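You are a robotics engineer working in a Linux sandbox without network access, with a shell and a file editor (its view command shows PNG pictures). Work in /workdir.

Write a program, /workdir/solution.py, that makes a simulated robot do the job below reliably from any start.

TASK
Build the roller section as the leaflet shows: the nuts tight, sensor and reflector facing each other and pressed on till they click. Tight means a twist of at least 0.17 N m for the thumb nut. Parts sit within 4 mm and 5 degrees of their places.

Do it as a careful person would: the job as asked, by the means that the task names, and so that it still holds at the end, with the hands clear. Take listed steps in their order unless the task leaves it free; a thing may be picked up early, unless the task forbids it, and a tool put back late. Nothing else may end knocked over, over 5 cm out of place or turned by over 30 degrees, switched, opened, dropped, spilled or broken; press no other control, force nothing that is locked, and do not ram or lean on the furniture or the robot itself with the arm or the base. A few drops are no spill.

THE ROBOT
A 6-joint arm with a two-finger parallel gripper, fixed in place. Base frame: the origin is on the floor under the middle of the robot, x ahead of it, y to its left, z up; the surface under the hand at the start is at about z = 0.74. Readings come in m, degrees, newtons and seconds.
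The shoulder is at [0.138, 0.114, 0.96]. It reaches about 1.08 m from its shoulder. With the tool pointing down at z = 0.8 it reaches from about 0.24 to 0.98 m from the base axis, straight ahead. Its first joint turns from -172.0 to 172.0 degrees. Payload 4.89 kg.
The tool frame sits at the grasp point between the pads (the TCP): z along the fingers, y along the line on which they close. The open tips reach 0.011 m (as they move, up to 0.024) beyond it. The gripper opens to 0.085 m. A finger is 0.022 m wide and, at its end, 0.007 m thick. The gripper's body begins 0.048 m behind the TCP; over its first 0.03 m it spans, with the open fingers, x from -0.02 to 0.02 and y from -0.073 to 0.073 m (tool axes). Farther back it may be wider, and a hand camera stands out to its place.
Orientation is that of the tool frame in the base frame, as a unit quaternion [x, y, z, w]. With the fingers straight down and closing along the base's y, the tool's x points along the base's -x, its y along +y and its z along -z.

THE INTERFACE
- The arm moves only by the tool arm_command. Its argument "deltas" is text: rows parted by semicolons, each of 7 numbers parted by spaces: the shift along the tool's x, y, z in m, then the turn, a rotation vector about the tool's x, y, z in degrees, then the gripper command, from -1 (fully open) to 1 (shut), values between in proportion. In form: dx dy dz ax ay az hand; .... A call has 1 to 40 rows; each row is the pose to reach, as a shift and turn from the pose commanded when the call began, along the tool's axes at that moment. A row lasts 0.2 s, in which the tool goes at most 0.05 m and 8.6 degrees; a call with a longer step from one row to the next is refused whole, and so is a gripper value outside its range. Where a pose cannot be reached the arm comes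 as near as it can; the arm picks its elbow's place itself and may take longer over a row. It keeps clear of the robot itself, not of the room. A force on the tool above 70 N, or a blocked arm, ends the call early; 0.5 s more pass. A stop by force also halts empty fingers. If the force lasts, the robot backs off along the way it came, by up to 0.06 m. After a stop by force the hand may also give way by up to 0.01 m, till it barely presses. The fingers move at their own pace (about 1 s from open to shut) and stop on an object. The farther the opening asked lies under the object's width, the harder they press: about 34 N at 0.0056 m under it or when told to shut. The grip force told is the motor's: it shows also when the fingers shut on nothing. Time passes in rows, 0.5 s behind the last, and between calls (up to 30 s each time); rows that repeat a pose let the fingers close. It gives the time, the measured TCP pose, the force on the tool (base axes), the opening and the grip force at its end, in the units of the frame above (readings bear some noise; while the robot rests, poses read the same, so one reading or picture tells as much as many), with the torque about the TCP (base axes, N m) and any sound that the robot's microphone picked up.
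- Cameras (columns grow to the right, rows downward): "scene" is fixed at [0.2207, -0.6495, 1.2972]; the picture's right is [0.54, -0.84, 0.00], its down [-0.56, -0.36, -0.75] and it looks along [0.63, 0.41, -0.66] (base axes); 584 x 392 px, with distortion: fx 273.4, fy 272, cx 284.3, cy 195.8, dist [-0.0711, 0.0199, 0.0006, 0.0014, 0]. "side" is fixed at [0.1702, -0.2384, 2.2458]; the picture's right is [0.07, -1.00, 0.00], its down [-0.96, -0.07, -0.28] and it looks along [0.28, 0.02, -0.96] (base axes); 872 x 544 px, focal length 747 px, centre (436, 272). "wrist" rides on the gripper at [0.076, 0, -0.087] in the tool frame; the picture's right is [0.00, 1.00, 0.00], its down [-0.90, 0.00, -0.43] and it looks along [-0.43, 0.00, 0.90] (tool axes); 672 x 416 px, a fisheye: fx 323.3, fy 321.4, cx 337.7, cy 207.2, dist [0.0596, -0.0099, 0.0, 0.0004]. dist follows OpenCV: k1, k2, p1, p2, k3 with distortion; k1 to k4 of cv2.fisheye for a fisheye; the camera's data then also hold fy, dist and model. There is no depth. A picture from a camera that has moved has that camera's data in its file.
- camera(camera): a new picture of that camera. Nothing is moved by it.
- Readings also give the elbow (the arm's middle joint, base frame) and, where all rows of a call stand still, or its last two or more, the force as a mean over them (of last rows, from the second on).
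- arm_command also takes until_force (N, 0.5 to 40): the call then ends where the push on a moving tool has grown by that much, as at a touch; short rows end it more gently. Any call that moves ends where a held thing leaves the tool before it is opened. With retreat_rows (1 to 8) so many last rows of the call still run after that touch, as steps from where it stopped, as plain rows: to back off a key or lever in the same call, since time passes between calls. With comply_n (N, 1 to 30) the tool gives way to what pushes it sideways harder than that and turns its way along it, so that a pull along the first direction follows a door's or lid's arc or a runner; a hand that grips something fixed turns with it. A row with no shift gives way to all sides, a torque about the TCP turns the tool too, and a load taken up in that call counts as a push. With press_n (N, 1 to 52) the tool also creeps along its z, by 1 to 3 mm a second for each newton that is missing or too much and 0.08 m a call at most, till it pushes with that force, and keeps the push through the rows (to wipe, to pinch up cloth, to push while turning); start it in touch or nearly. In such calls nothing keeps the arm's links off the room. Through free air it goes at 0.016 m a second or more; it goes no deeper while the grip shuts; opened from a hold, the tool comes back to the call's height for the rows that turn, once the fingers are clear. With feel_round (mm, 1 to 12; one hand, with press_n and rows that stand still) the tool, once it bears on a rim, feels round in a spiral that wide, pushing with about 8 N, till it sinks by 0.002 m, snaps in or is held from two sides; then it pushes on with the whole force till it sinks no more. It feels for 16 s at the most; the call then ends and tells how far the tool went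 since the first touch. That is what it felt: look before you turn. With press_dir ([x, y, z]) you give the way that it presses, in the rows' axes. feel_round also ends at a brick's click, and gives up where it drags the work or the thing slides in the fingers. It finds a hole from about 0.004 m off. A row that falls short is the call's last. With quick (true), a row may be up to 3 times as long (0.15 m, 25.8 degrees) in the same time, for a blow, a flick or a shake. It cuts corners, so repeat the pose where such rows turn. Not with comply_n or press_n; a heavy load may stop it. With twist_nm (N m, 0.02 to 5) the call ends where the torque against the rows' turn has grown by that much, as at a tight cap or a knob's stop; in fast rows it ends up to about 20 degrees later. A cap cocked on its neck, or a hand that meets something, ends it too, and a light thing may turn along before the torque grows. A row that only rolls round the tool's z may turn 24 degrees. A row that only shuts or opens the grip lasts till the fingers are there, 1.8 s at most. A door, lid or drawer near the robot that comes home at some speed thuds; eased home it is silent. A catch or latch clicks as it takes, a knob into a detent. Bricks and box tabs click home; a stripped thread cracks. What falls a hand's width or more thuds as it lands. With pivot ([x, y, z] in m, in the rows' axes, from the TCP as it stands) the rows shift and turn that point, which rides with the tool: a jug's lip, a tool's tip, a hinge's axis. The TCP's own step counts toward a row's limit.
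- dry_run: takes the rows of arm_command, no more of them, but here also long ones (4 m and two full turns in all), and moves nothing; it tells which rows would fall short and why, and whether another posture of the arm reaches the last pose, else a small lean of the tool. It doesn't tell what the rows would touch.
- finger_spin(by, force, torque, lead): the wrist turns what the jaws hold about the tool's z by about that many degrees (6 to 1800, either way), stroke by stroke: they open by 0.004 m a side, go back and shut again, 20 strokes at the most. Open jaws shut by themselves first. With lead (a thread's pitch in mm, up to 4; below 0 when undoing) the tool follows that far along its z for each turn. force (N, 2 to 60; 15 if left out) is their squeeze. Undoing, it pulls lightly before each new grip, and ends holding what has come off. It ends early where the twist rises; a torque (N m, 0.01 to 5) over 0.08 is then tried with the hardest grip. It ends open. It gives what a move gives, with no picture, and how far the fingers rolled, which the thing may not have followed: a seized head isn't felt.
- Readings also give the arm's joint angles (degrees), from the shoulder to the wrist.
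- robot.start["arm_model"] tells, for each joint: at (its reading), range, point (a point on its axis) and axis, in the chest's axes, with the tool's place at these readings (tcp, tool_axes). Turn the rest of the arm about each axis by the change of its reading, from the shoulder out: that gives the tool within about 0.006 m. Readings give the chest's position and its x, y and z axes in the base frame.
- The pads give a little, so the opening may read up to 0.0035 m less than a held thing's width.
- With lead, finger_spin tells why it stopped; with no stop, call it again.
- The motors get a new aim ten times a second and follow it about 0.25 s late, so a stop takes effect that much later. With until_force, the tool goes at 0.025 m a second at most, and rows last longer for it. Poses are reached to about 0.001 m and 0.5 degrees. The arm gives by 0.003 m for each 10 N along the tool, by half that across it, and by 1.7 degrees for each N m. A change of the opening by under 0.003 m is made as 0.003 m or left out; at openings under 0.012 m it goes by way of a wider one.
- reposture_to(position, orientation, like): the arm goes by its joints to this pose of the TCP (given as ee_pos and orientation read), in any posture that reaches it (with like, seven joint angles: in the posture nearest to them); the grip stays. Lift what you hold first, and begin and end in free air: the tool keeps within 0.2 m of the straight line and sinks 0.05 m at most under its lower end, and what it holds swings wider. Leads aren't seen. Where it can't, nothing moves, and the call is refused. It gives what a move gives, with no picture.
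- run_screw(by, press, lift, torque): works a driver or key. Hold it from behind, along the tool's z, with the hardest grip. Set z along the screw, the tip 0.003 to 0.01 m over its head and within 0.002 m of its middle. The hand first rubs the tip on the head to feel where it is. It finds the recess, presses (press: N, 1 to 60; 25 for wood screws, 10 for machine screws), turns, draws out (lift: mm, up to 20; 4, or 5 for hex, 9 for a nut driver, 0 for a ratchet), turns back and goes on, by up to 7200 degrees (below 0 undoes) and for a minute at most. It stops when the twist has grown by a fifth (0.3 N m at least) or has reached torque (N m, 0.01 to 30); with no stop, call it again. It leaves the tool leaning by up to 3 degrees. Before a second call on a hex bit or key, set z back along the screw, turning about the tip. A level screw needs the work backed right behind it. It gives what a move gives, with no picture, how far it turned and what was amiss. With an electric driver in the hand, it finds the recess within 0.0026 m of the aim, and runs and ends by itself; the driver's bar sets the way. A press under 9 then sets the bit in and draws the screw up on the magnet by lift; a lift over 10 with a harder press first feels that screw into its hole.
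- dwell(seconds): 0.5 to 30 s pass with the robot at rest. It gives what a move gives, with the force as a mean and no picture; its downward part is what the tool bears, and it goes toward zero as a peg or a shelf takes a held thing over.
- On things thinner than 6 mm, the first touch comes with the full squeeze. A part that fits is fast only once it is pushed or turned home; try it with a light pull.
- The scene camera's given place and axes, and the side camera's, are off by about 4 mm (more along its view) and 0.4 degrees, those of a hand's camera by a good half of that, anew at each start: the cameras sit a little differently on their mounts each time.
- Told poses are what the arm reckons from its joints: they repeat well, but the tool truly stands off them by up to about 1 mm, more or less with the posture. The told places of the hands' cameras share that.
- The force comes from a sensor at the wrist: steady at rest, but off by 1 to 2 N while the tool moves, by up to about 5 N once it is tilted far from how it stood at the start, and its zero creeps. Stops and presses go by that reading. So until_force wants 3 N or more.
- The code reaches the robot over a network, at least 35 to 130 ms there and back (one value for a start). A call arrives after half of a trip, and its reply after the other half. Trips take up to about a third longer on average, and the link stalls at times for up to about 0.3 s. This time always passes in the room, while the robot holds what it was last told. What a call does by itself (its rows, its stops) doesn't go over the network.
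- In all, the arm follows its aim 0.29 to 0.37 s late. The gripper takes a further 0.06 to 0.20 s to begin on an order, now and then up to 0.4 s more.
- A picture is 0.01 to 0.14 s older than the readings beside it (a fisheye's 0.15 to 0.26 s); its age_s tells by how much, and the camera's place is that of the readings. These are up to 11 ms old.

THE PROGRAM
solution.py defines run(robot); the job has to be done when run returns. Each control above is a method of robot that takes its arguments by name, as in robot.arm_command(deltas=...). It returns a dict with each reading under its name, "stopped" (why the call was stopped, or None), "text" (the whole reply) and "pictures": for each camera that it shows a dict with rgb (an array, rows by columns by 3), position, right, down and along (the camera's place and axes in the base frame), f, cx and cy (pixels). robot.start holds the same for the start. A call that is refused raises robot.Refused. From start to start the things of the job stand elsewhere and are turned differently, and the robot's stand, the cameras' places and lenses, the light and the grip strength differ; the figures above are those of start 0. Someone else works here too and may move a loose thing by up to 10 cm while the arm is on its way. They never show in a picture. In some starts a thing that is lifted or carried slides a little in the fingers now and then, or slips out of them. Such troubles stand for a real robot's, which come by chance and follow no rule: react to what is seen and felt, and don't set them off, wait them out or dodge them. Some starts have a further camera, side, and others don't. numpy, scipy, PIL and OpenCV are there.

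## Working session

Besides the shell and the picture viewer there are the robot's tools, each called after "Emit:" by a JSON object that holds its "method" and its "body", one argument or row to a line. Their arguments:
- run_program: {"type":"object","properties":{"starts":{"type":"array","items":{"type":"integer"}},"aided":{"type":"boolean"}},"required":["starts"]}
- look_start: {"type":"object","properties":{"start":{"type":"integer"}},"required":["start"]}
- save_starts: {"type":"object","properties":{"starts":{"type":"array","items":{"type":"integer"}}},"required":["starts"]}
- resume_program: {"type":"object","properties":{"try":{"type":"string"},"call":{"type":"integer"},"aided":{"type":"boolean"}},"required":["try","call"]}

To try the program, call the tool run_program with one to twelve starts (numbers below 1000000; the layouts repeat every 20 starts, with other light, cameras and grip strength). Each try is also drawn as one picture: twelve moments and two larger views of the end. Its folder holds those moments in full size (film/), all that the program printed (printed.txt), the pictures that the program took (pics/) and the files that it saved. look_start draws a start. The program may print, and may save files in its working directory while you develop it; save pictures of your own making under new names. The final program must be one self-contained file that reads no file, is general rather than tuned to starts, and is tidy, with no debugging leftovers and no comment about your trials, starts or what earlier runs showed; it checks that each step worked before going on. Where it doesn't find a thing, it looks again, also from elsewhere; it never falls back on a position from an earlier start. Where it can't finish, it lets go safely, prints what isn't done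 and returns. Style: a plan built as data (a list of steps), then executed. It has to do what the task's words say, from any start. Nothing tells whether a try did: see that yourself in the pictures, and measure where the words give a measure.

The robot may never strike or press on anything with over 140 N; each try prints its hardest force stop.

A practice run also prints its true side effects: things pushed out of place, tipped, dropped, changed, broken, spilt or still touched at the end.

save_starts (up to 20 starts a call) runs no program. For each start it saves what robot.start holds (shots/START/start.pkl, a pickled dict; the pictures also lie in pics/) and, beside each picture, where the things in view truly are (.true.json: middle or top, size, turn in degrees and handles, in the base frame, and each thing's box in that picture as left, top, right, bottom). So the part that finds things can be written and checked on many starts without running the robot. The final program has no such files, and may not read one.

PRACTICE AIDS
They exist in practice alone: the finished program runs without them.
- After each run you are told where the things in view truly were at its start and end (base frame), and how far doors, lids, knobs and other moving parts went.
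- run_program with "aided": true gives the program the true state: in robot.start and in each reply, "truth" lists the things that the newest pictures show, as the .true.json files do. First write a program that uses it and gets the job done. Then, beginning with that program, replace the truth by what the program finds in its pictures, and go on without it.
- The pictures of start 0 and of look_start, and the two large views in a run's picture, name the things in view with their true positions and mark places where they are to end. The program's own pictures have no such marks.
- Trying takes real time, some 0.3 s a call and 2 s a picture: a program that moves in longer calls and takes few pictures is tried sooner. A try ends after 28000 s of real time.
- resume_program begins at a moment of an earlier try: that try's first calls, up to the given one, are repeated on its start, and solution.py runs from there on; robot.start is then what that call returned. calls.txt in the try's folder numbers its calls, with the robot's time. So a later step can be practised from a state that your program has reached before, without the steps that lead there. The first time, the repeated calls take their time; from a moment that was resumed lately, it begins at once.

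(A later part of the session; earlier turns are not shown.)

View /workdir/v/m.png

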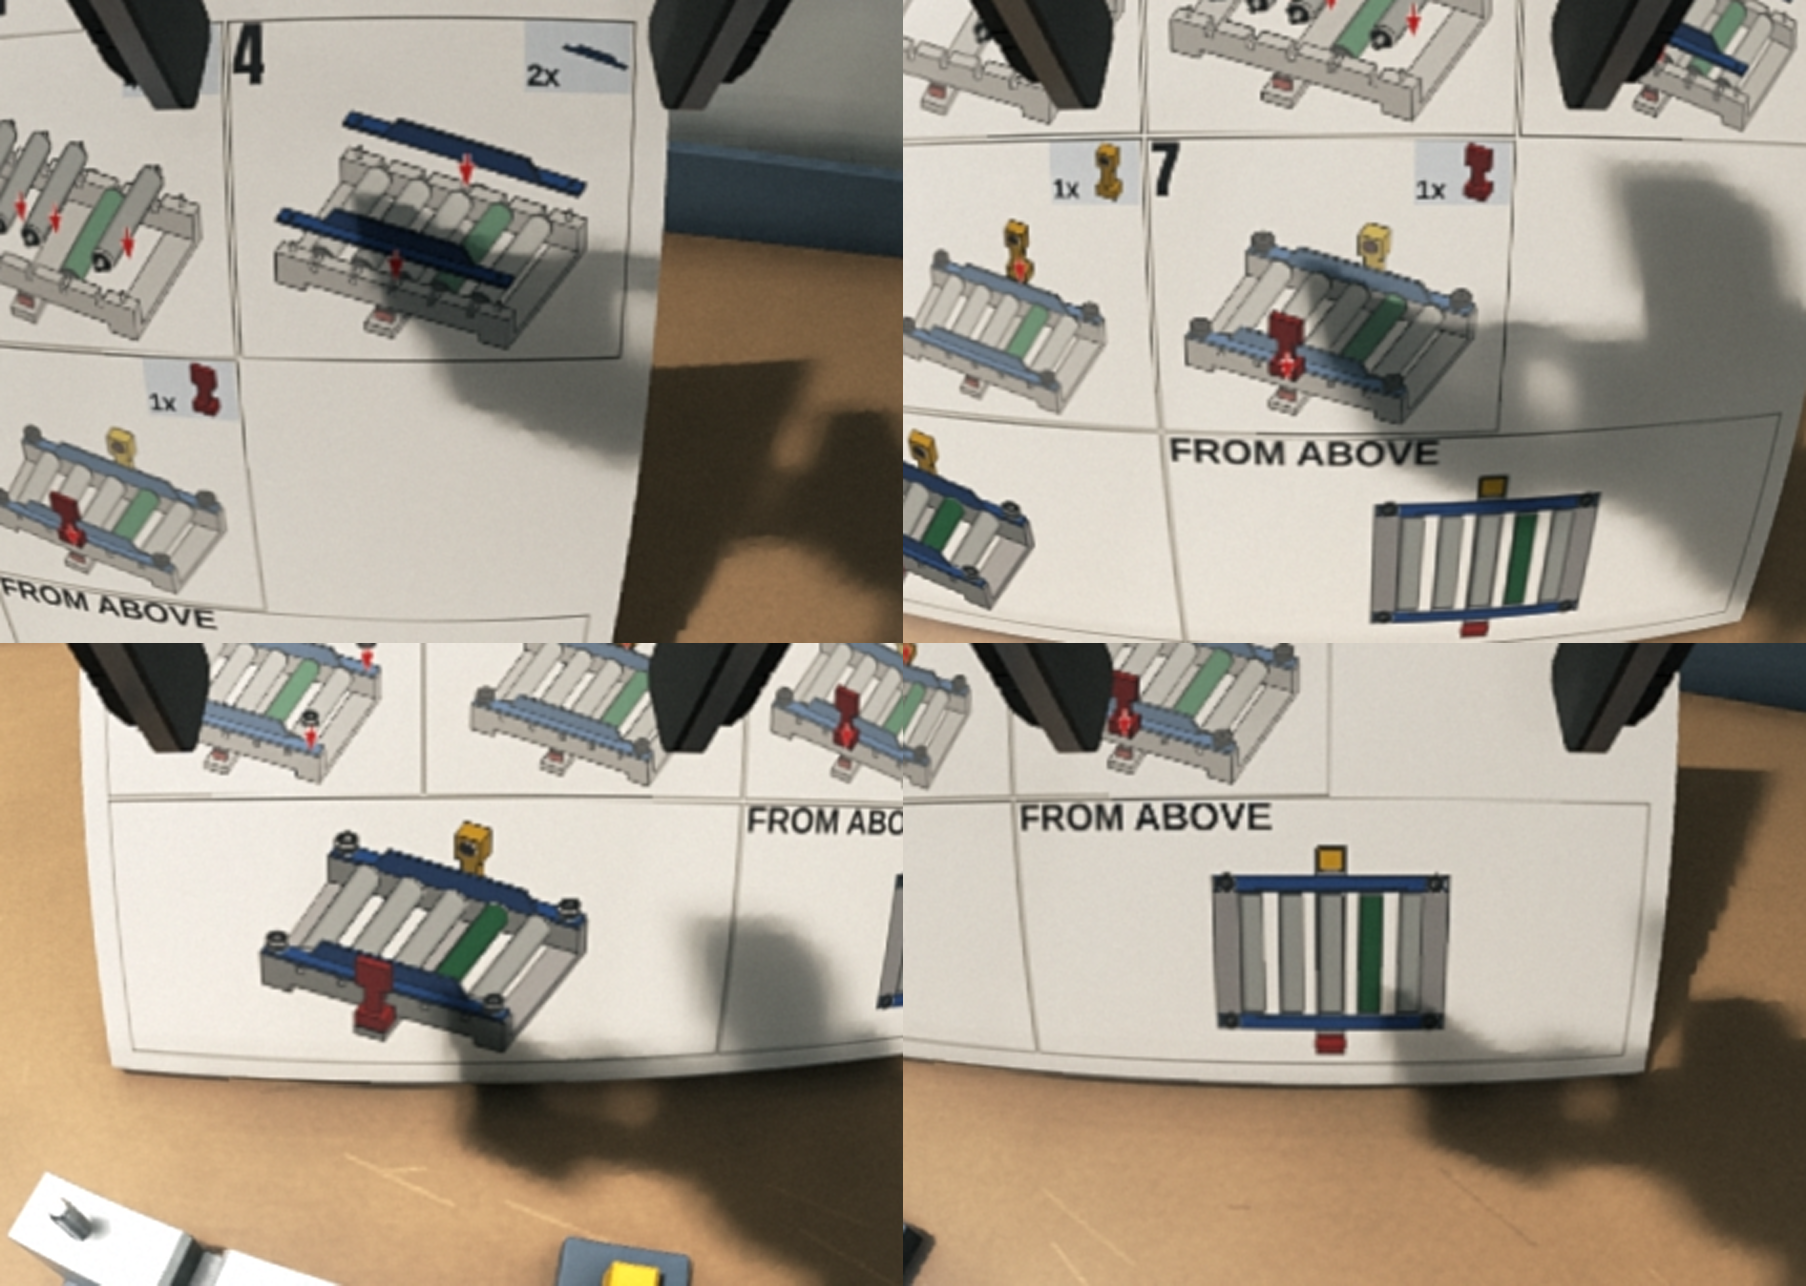

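```bash
cd /workdir; python3 - <<'EOF'
import cv2,glob,numpy as np
F=sorted(f for f in glob.glob('runs/004_start7/pics/*wrist.png') if '000_' not in f)
def cr(f,x,y,w,h,g):
    im=cv2.imread(f)[::-1,::-1][y:y+h,x:x+w]
    im=(255*(im/255.)**g).astype(np.uint8)
    return cv2.resize(im,None,fx=5,fy=5,interpolation=cv2.INTER_LANCZOS4)
ims=[cr(F[1],250,155,170,125,0.5),cr(F[2],250,205,170,125,0.8),cr(F[4],245,190,170,125,0.55),cr(F[5],250,195,170,125,0.55)]
cv2.imwrite('v/m.png',np.vstack([np.hstack(ims[:2]),np.hstack(ims[2:])]))
EOF
```

```text
(no output)
```

View /workdir/v/m.png

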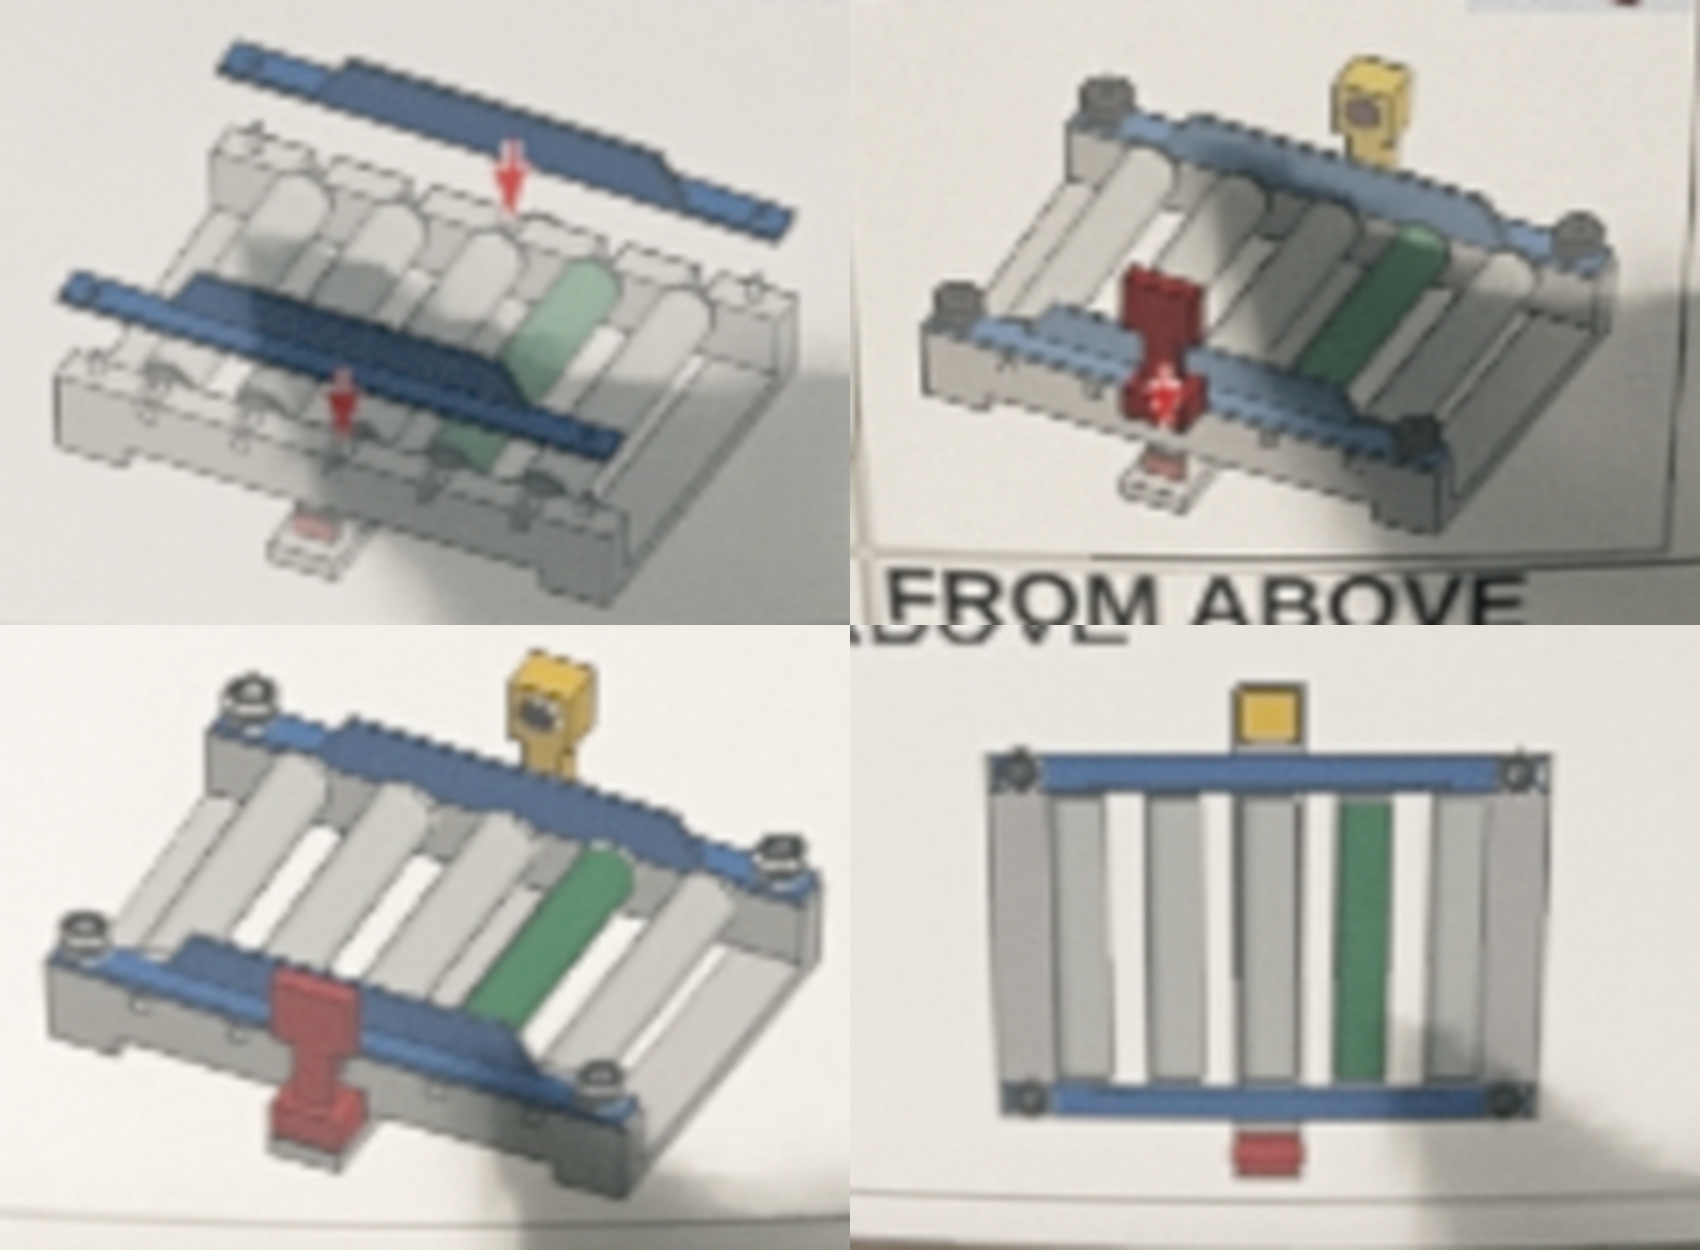

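```bash
cd /workdir; cat > dev/tools.py <<'EOF'
import json,glob,cv2,numpy as np
from scipy.spatial.transform import Rotation as Rot
def load(f):
    f=f.replace('.png','').replace('.json','')
    d=json.load(open(f+'.json'))
    for k in ('position','right','down','along','dist'):
        if k in d: d[k]=np.array(d[k],float)
    d['rgb']=cv2.imread(f+'.png')[:,:,::-1].copy()
    return d
def pics(run,cam='wrist'):
    return sorted(f for f in glob.glob(f'/workdir/runs/{run}*/pics/*{cam}.png'))
def rz(a): return Rot.from_euler('z', a, degrees=True).as_matrix()
def proj(d,P):
    Q=(P-d['position'])@np.array([d['right'],d['down'],d['along']]).T
    r=np.hypot(Q[...,0],Q[...,1])+1e-12; t=np.arctan2(r,Q[...,2]); k=d['dist']; t2=t*t
    s=t*(1+t2*(k[0]+t2*(k[1]+t2*(k[2]+t2*k[3]))))/r
    return np.stack([d['cx']+d['f']*s*Q[...,0],d['cy']+d['fy']*s*Q[...,1]],-1)
def rect(d,o,ex,ey,xr,yr,res,grid=0.01,gamma=1.0):
    xs=np.arange(xr[0],xr[1],res); ys=np.arange(yr[1],yr[0],-res)
    X,Y=np.meshgrid(xs,ys)
    uv=proj(d,np.array(o)+X[...,None]*ex+Y[...,None]*ey).astype(np.float32)
    im=cv2.remap(d['rgb'][:,:,::-1],uv[...,0],uv[...,1],cv2.INTER_CUBIC)
    im=(255*(im/255.)**gamma).astype(np.uint8)
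    if grid:
        o2=im.copy()
        for x in np.arange(np.ceil(xr[0]/grid),xr[1]/grid)*grid:
            c=int(round((x-xr[0])/res)); cv2.line(o2,(c,0),(c,im.shape[0]),(0,255,0),1); cv2.putText(im,'%d'%round(x*1000),(c+1,10),0,0.33,(255,255,255),1)
        for y in np.arange(np.ceil(yr[0]/grid),yr[1]/grid)*grid:
            c=int(round((yr[1]-y)/res)); cv2.line(o2,(0,c),(im.shape[1],c),(0,255,0),1); cv2.putText(im,'%d'%round(y*1000),(0,c-1),0,0.33,(255,255,255),1)
        im=cv2.addWeighted(im,0.8,o2,0.2,0)
    return im
def stack(ims,cols=1):
    h=max(i.shape[0] for i in ims); w=max(i.shape[1] for i in ims)
    rows=(len(ims)+cols-1)//cols
    M=np.zeros((rows*h,cols*w,3),np.uint8)
    for k,i in enumerate(ims): M[k//cols*h:k//cols*h+i.shape[0],k%cols*w:k%cols*w+i.shape[1]]=i
    return M
EOF
python3 - <<'EOF'
import sys; sys.path.insert(0,'dev')
from tools import *
F=pics('003')[1:]
ex,ey,ez=np.eye(3)
c=np.array([0.639,-0.056,0])
ims=[rect(load(F[13]),c+ez*0.785,ex,ey,(-0.16,0.16),(0.06,0.12),0.0002),
 rect(load(F[14]),c+ez*0.785,ex,ey,(-0.16,0.16),(-0.12,-0.06),0.0002),
 rect(load(F[16]),c+ey*-0.104+ez*0.74,ex,ez,(-0.16,0.16),(-0.005,0.065),0.0002),
 rect(load(F[18]),c+ey*0.104+ez*0.74,ex,ez,(-0.16,0.16),(-0.005,0.065),0.0002),
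]
cv2.imwrite('v/m.png',stack(ims))
EOF
```

```text
(no output)
```

View /workdir/v/m.png

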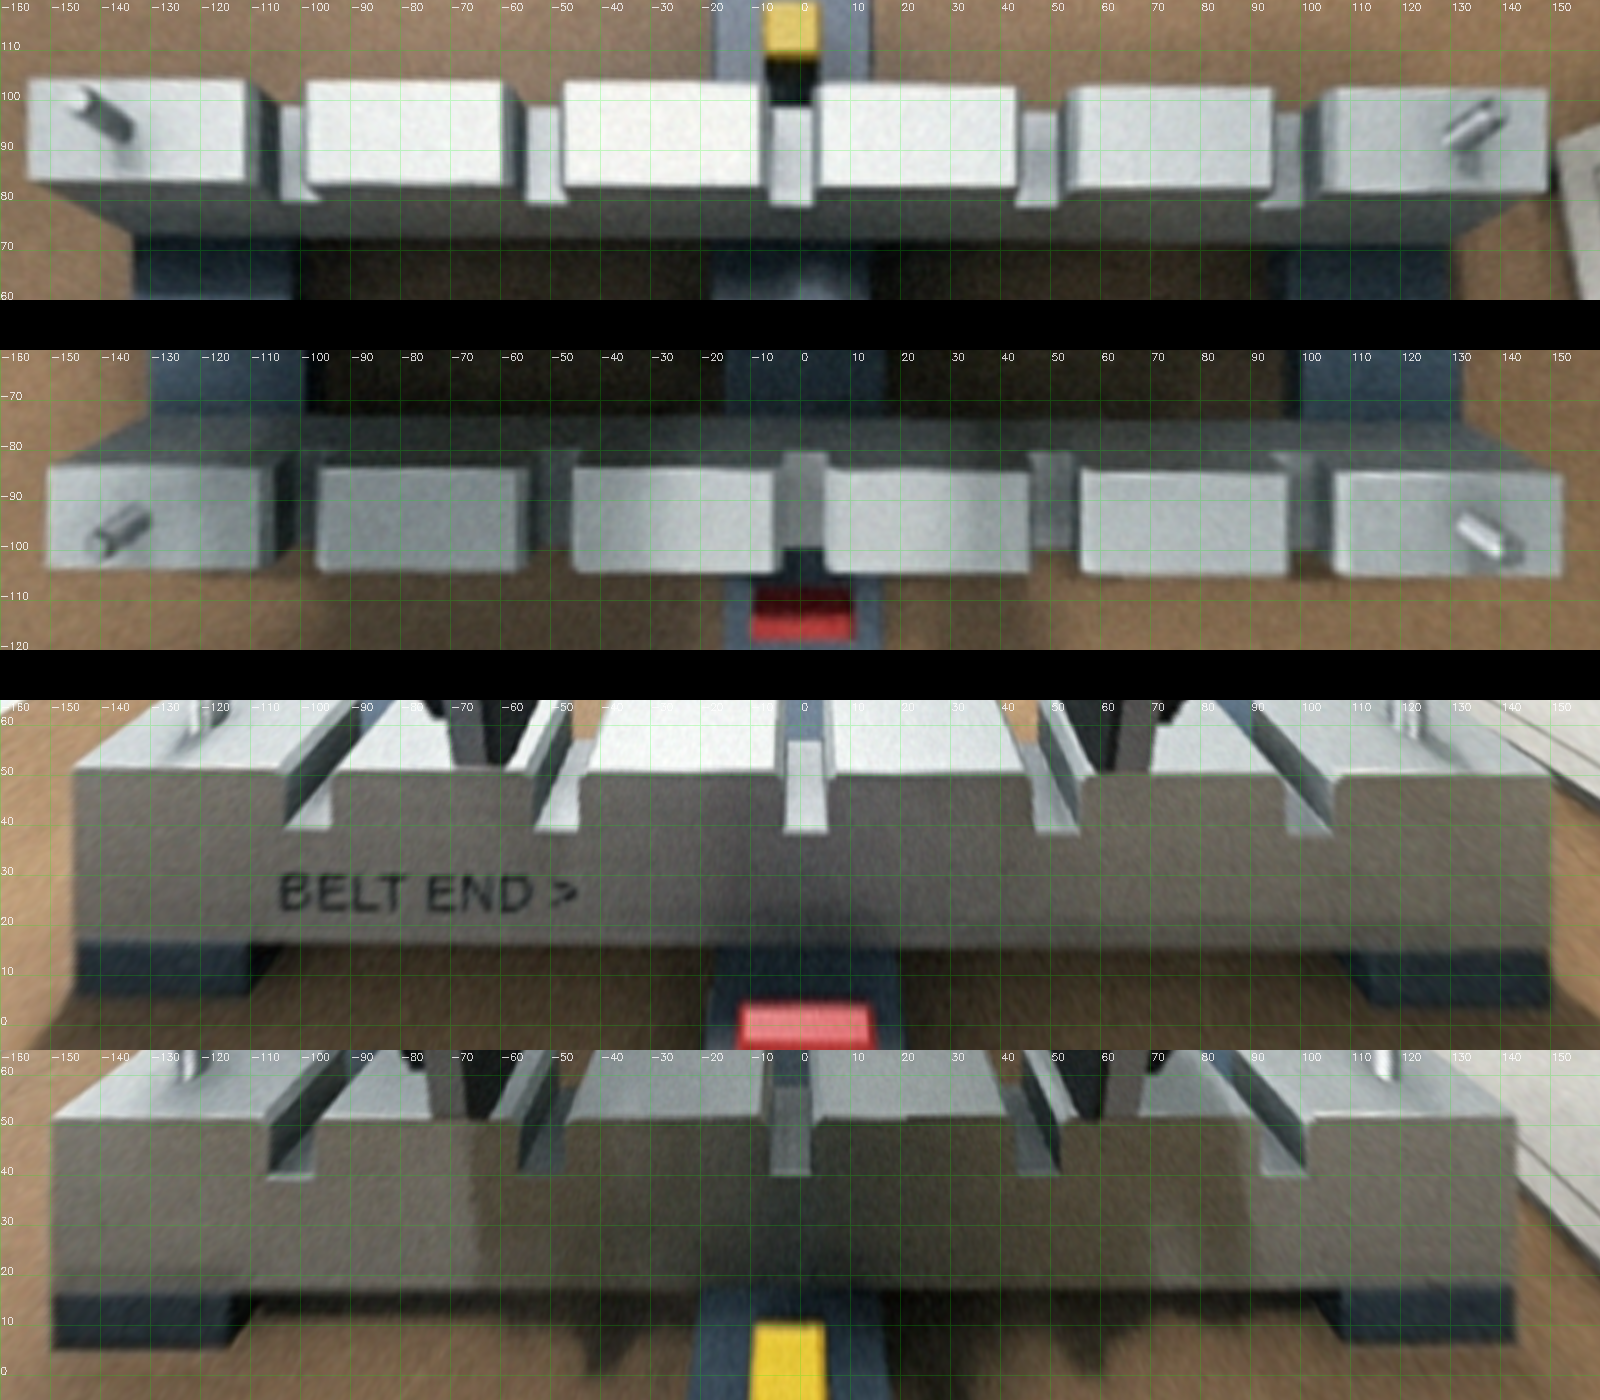

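```bash
cd /workdir; F=($(ls runs/004_start7/pics/*wrist.png | tail -6)); python3 - "${F[@]}" <<'EOF'
import sys,cv2,numpy as np
sys.path.insert(0,'dev')
from tools import *
ims=[]
for f in sys.argv[1:]:
    im=cv2.imread(f); im=(255*(im/255.)**0.6).astype(np.uint8)
    for x in range(0,672,50): cv2.line(im,(x,200),(x,416),(0,200,0),1); cv2.putText(im,str(x),(x,212),0,0.35,(0,0,255),1)
    for y in range(200,416,50): cv2.line(im,(0,y),(672,y),(0,200,0),1)
    ims.append(cv2.resize(im[200:],None,fx=1.3,fy=1.3))
cv2.imwrite('v/m.png',stack(ims,2))
EOF
```

```text
(no output)
```

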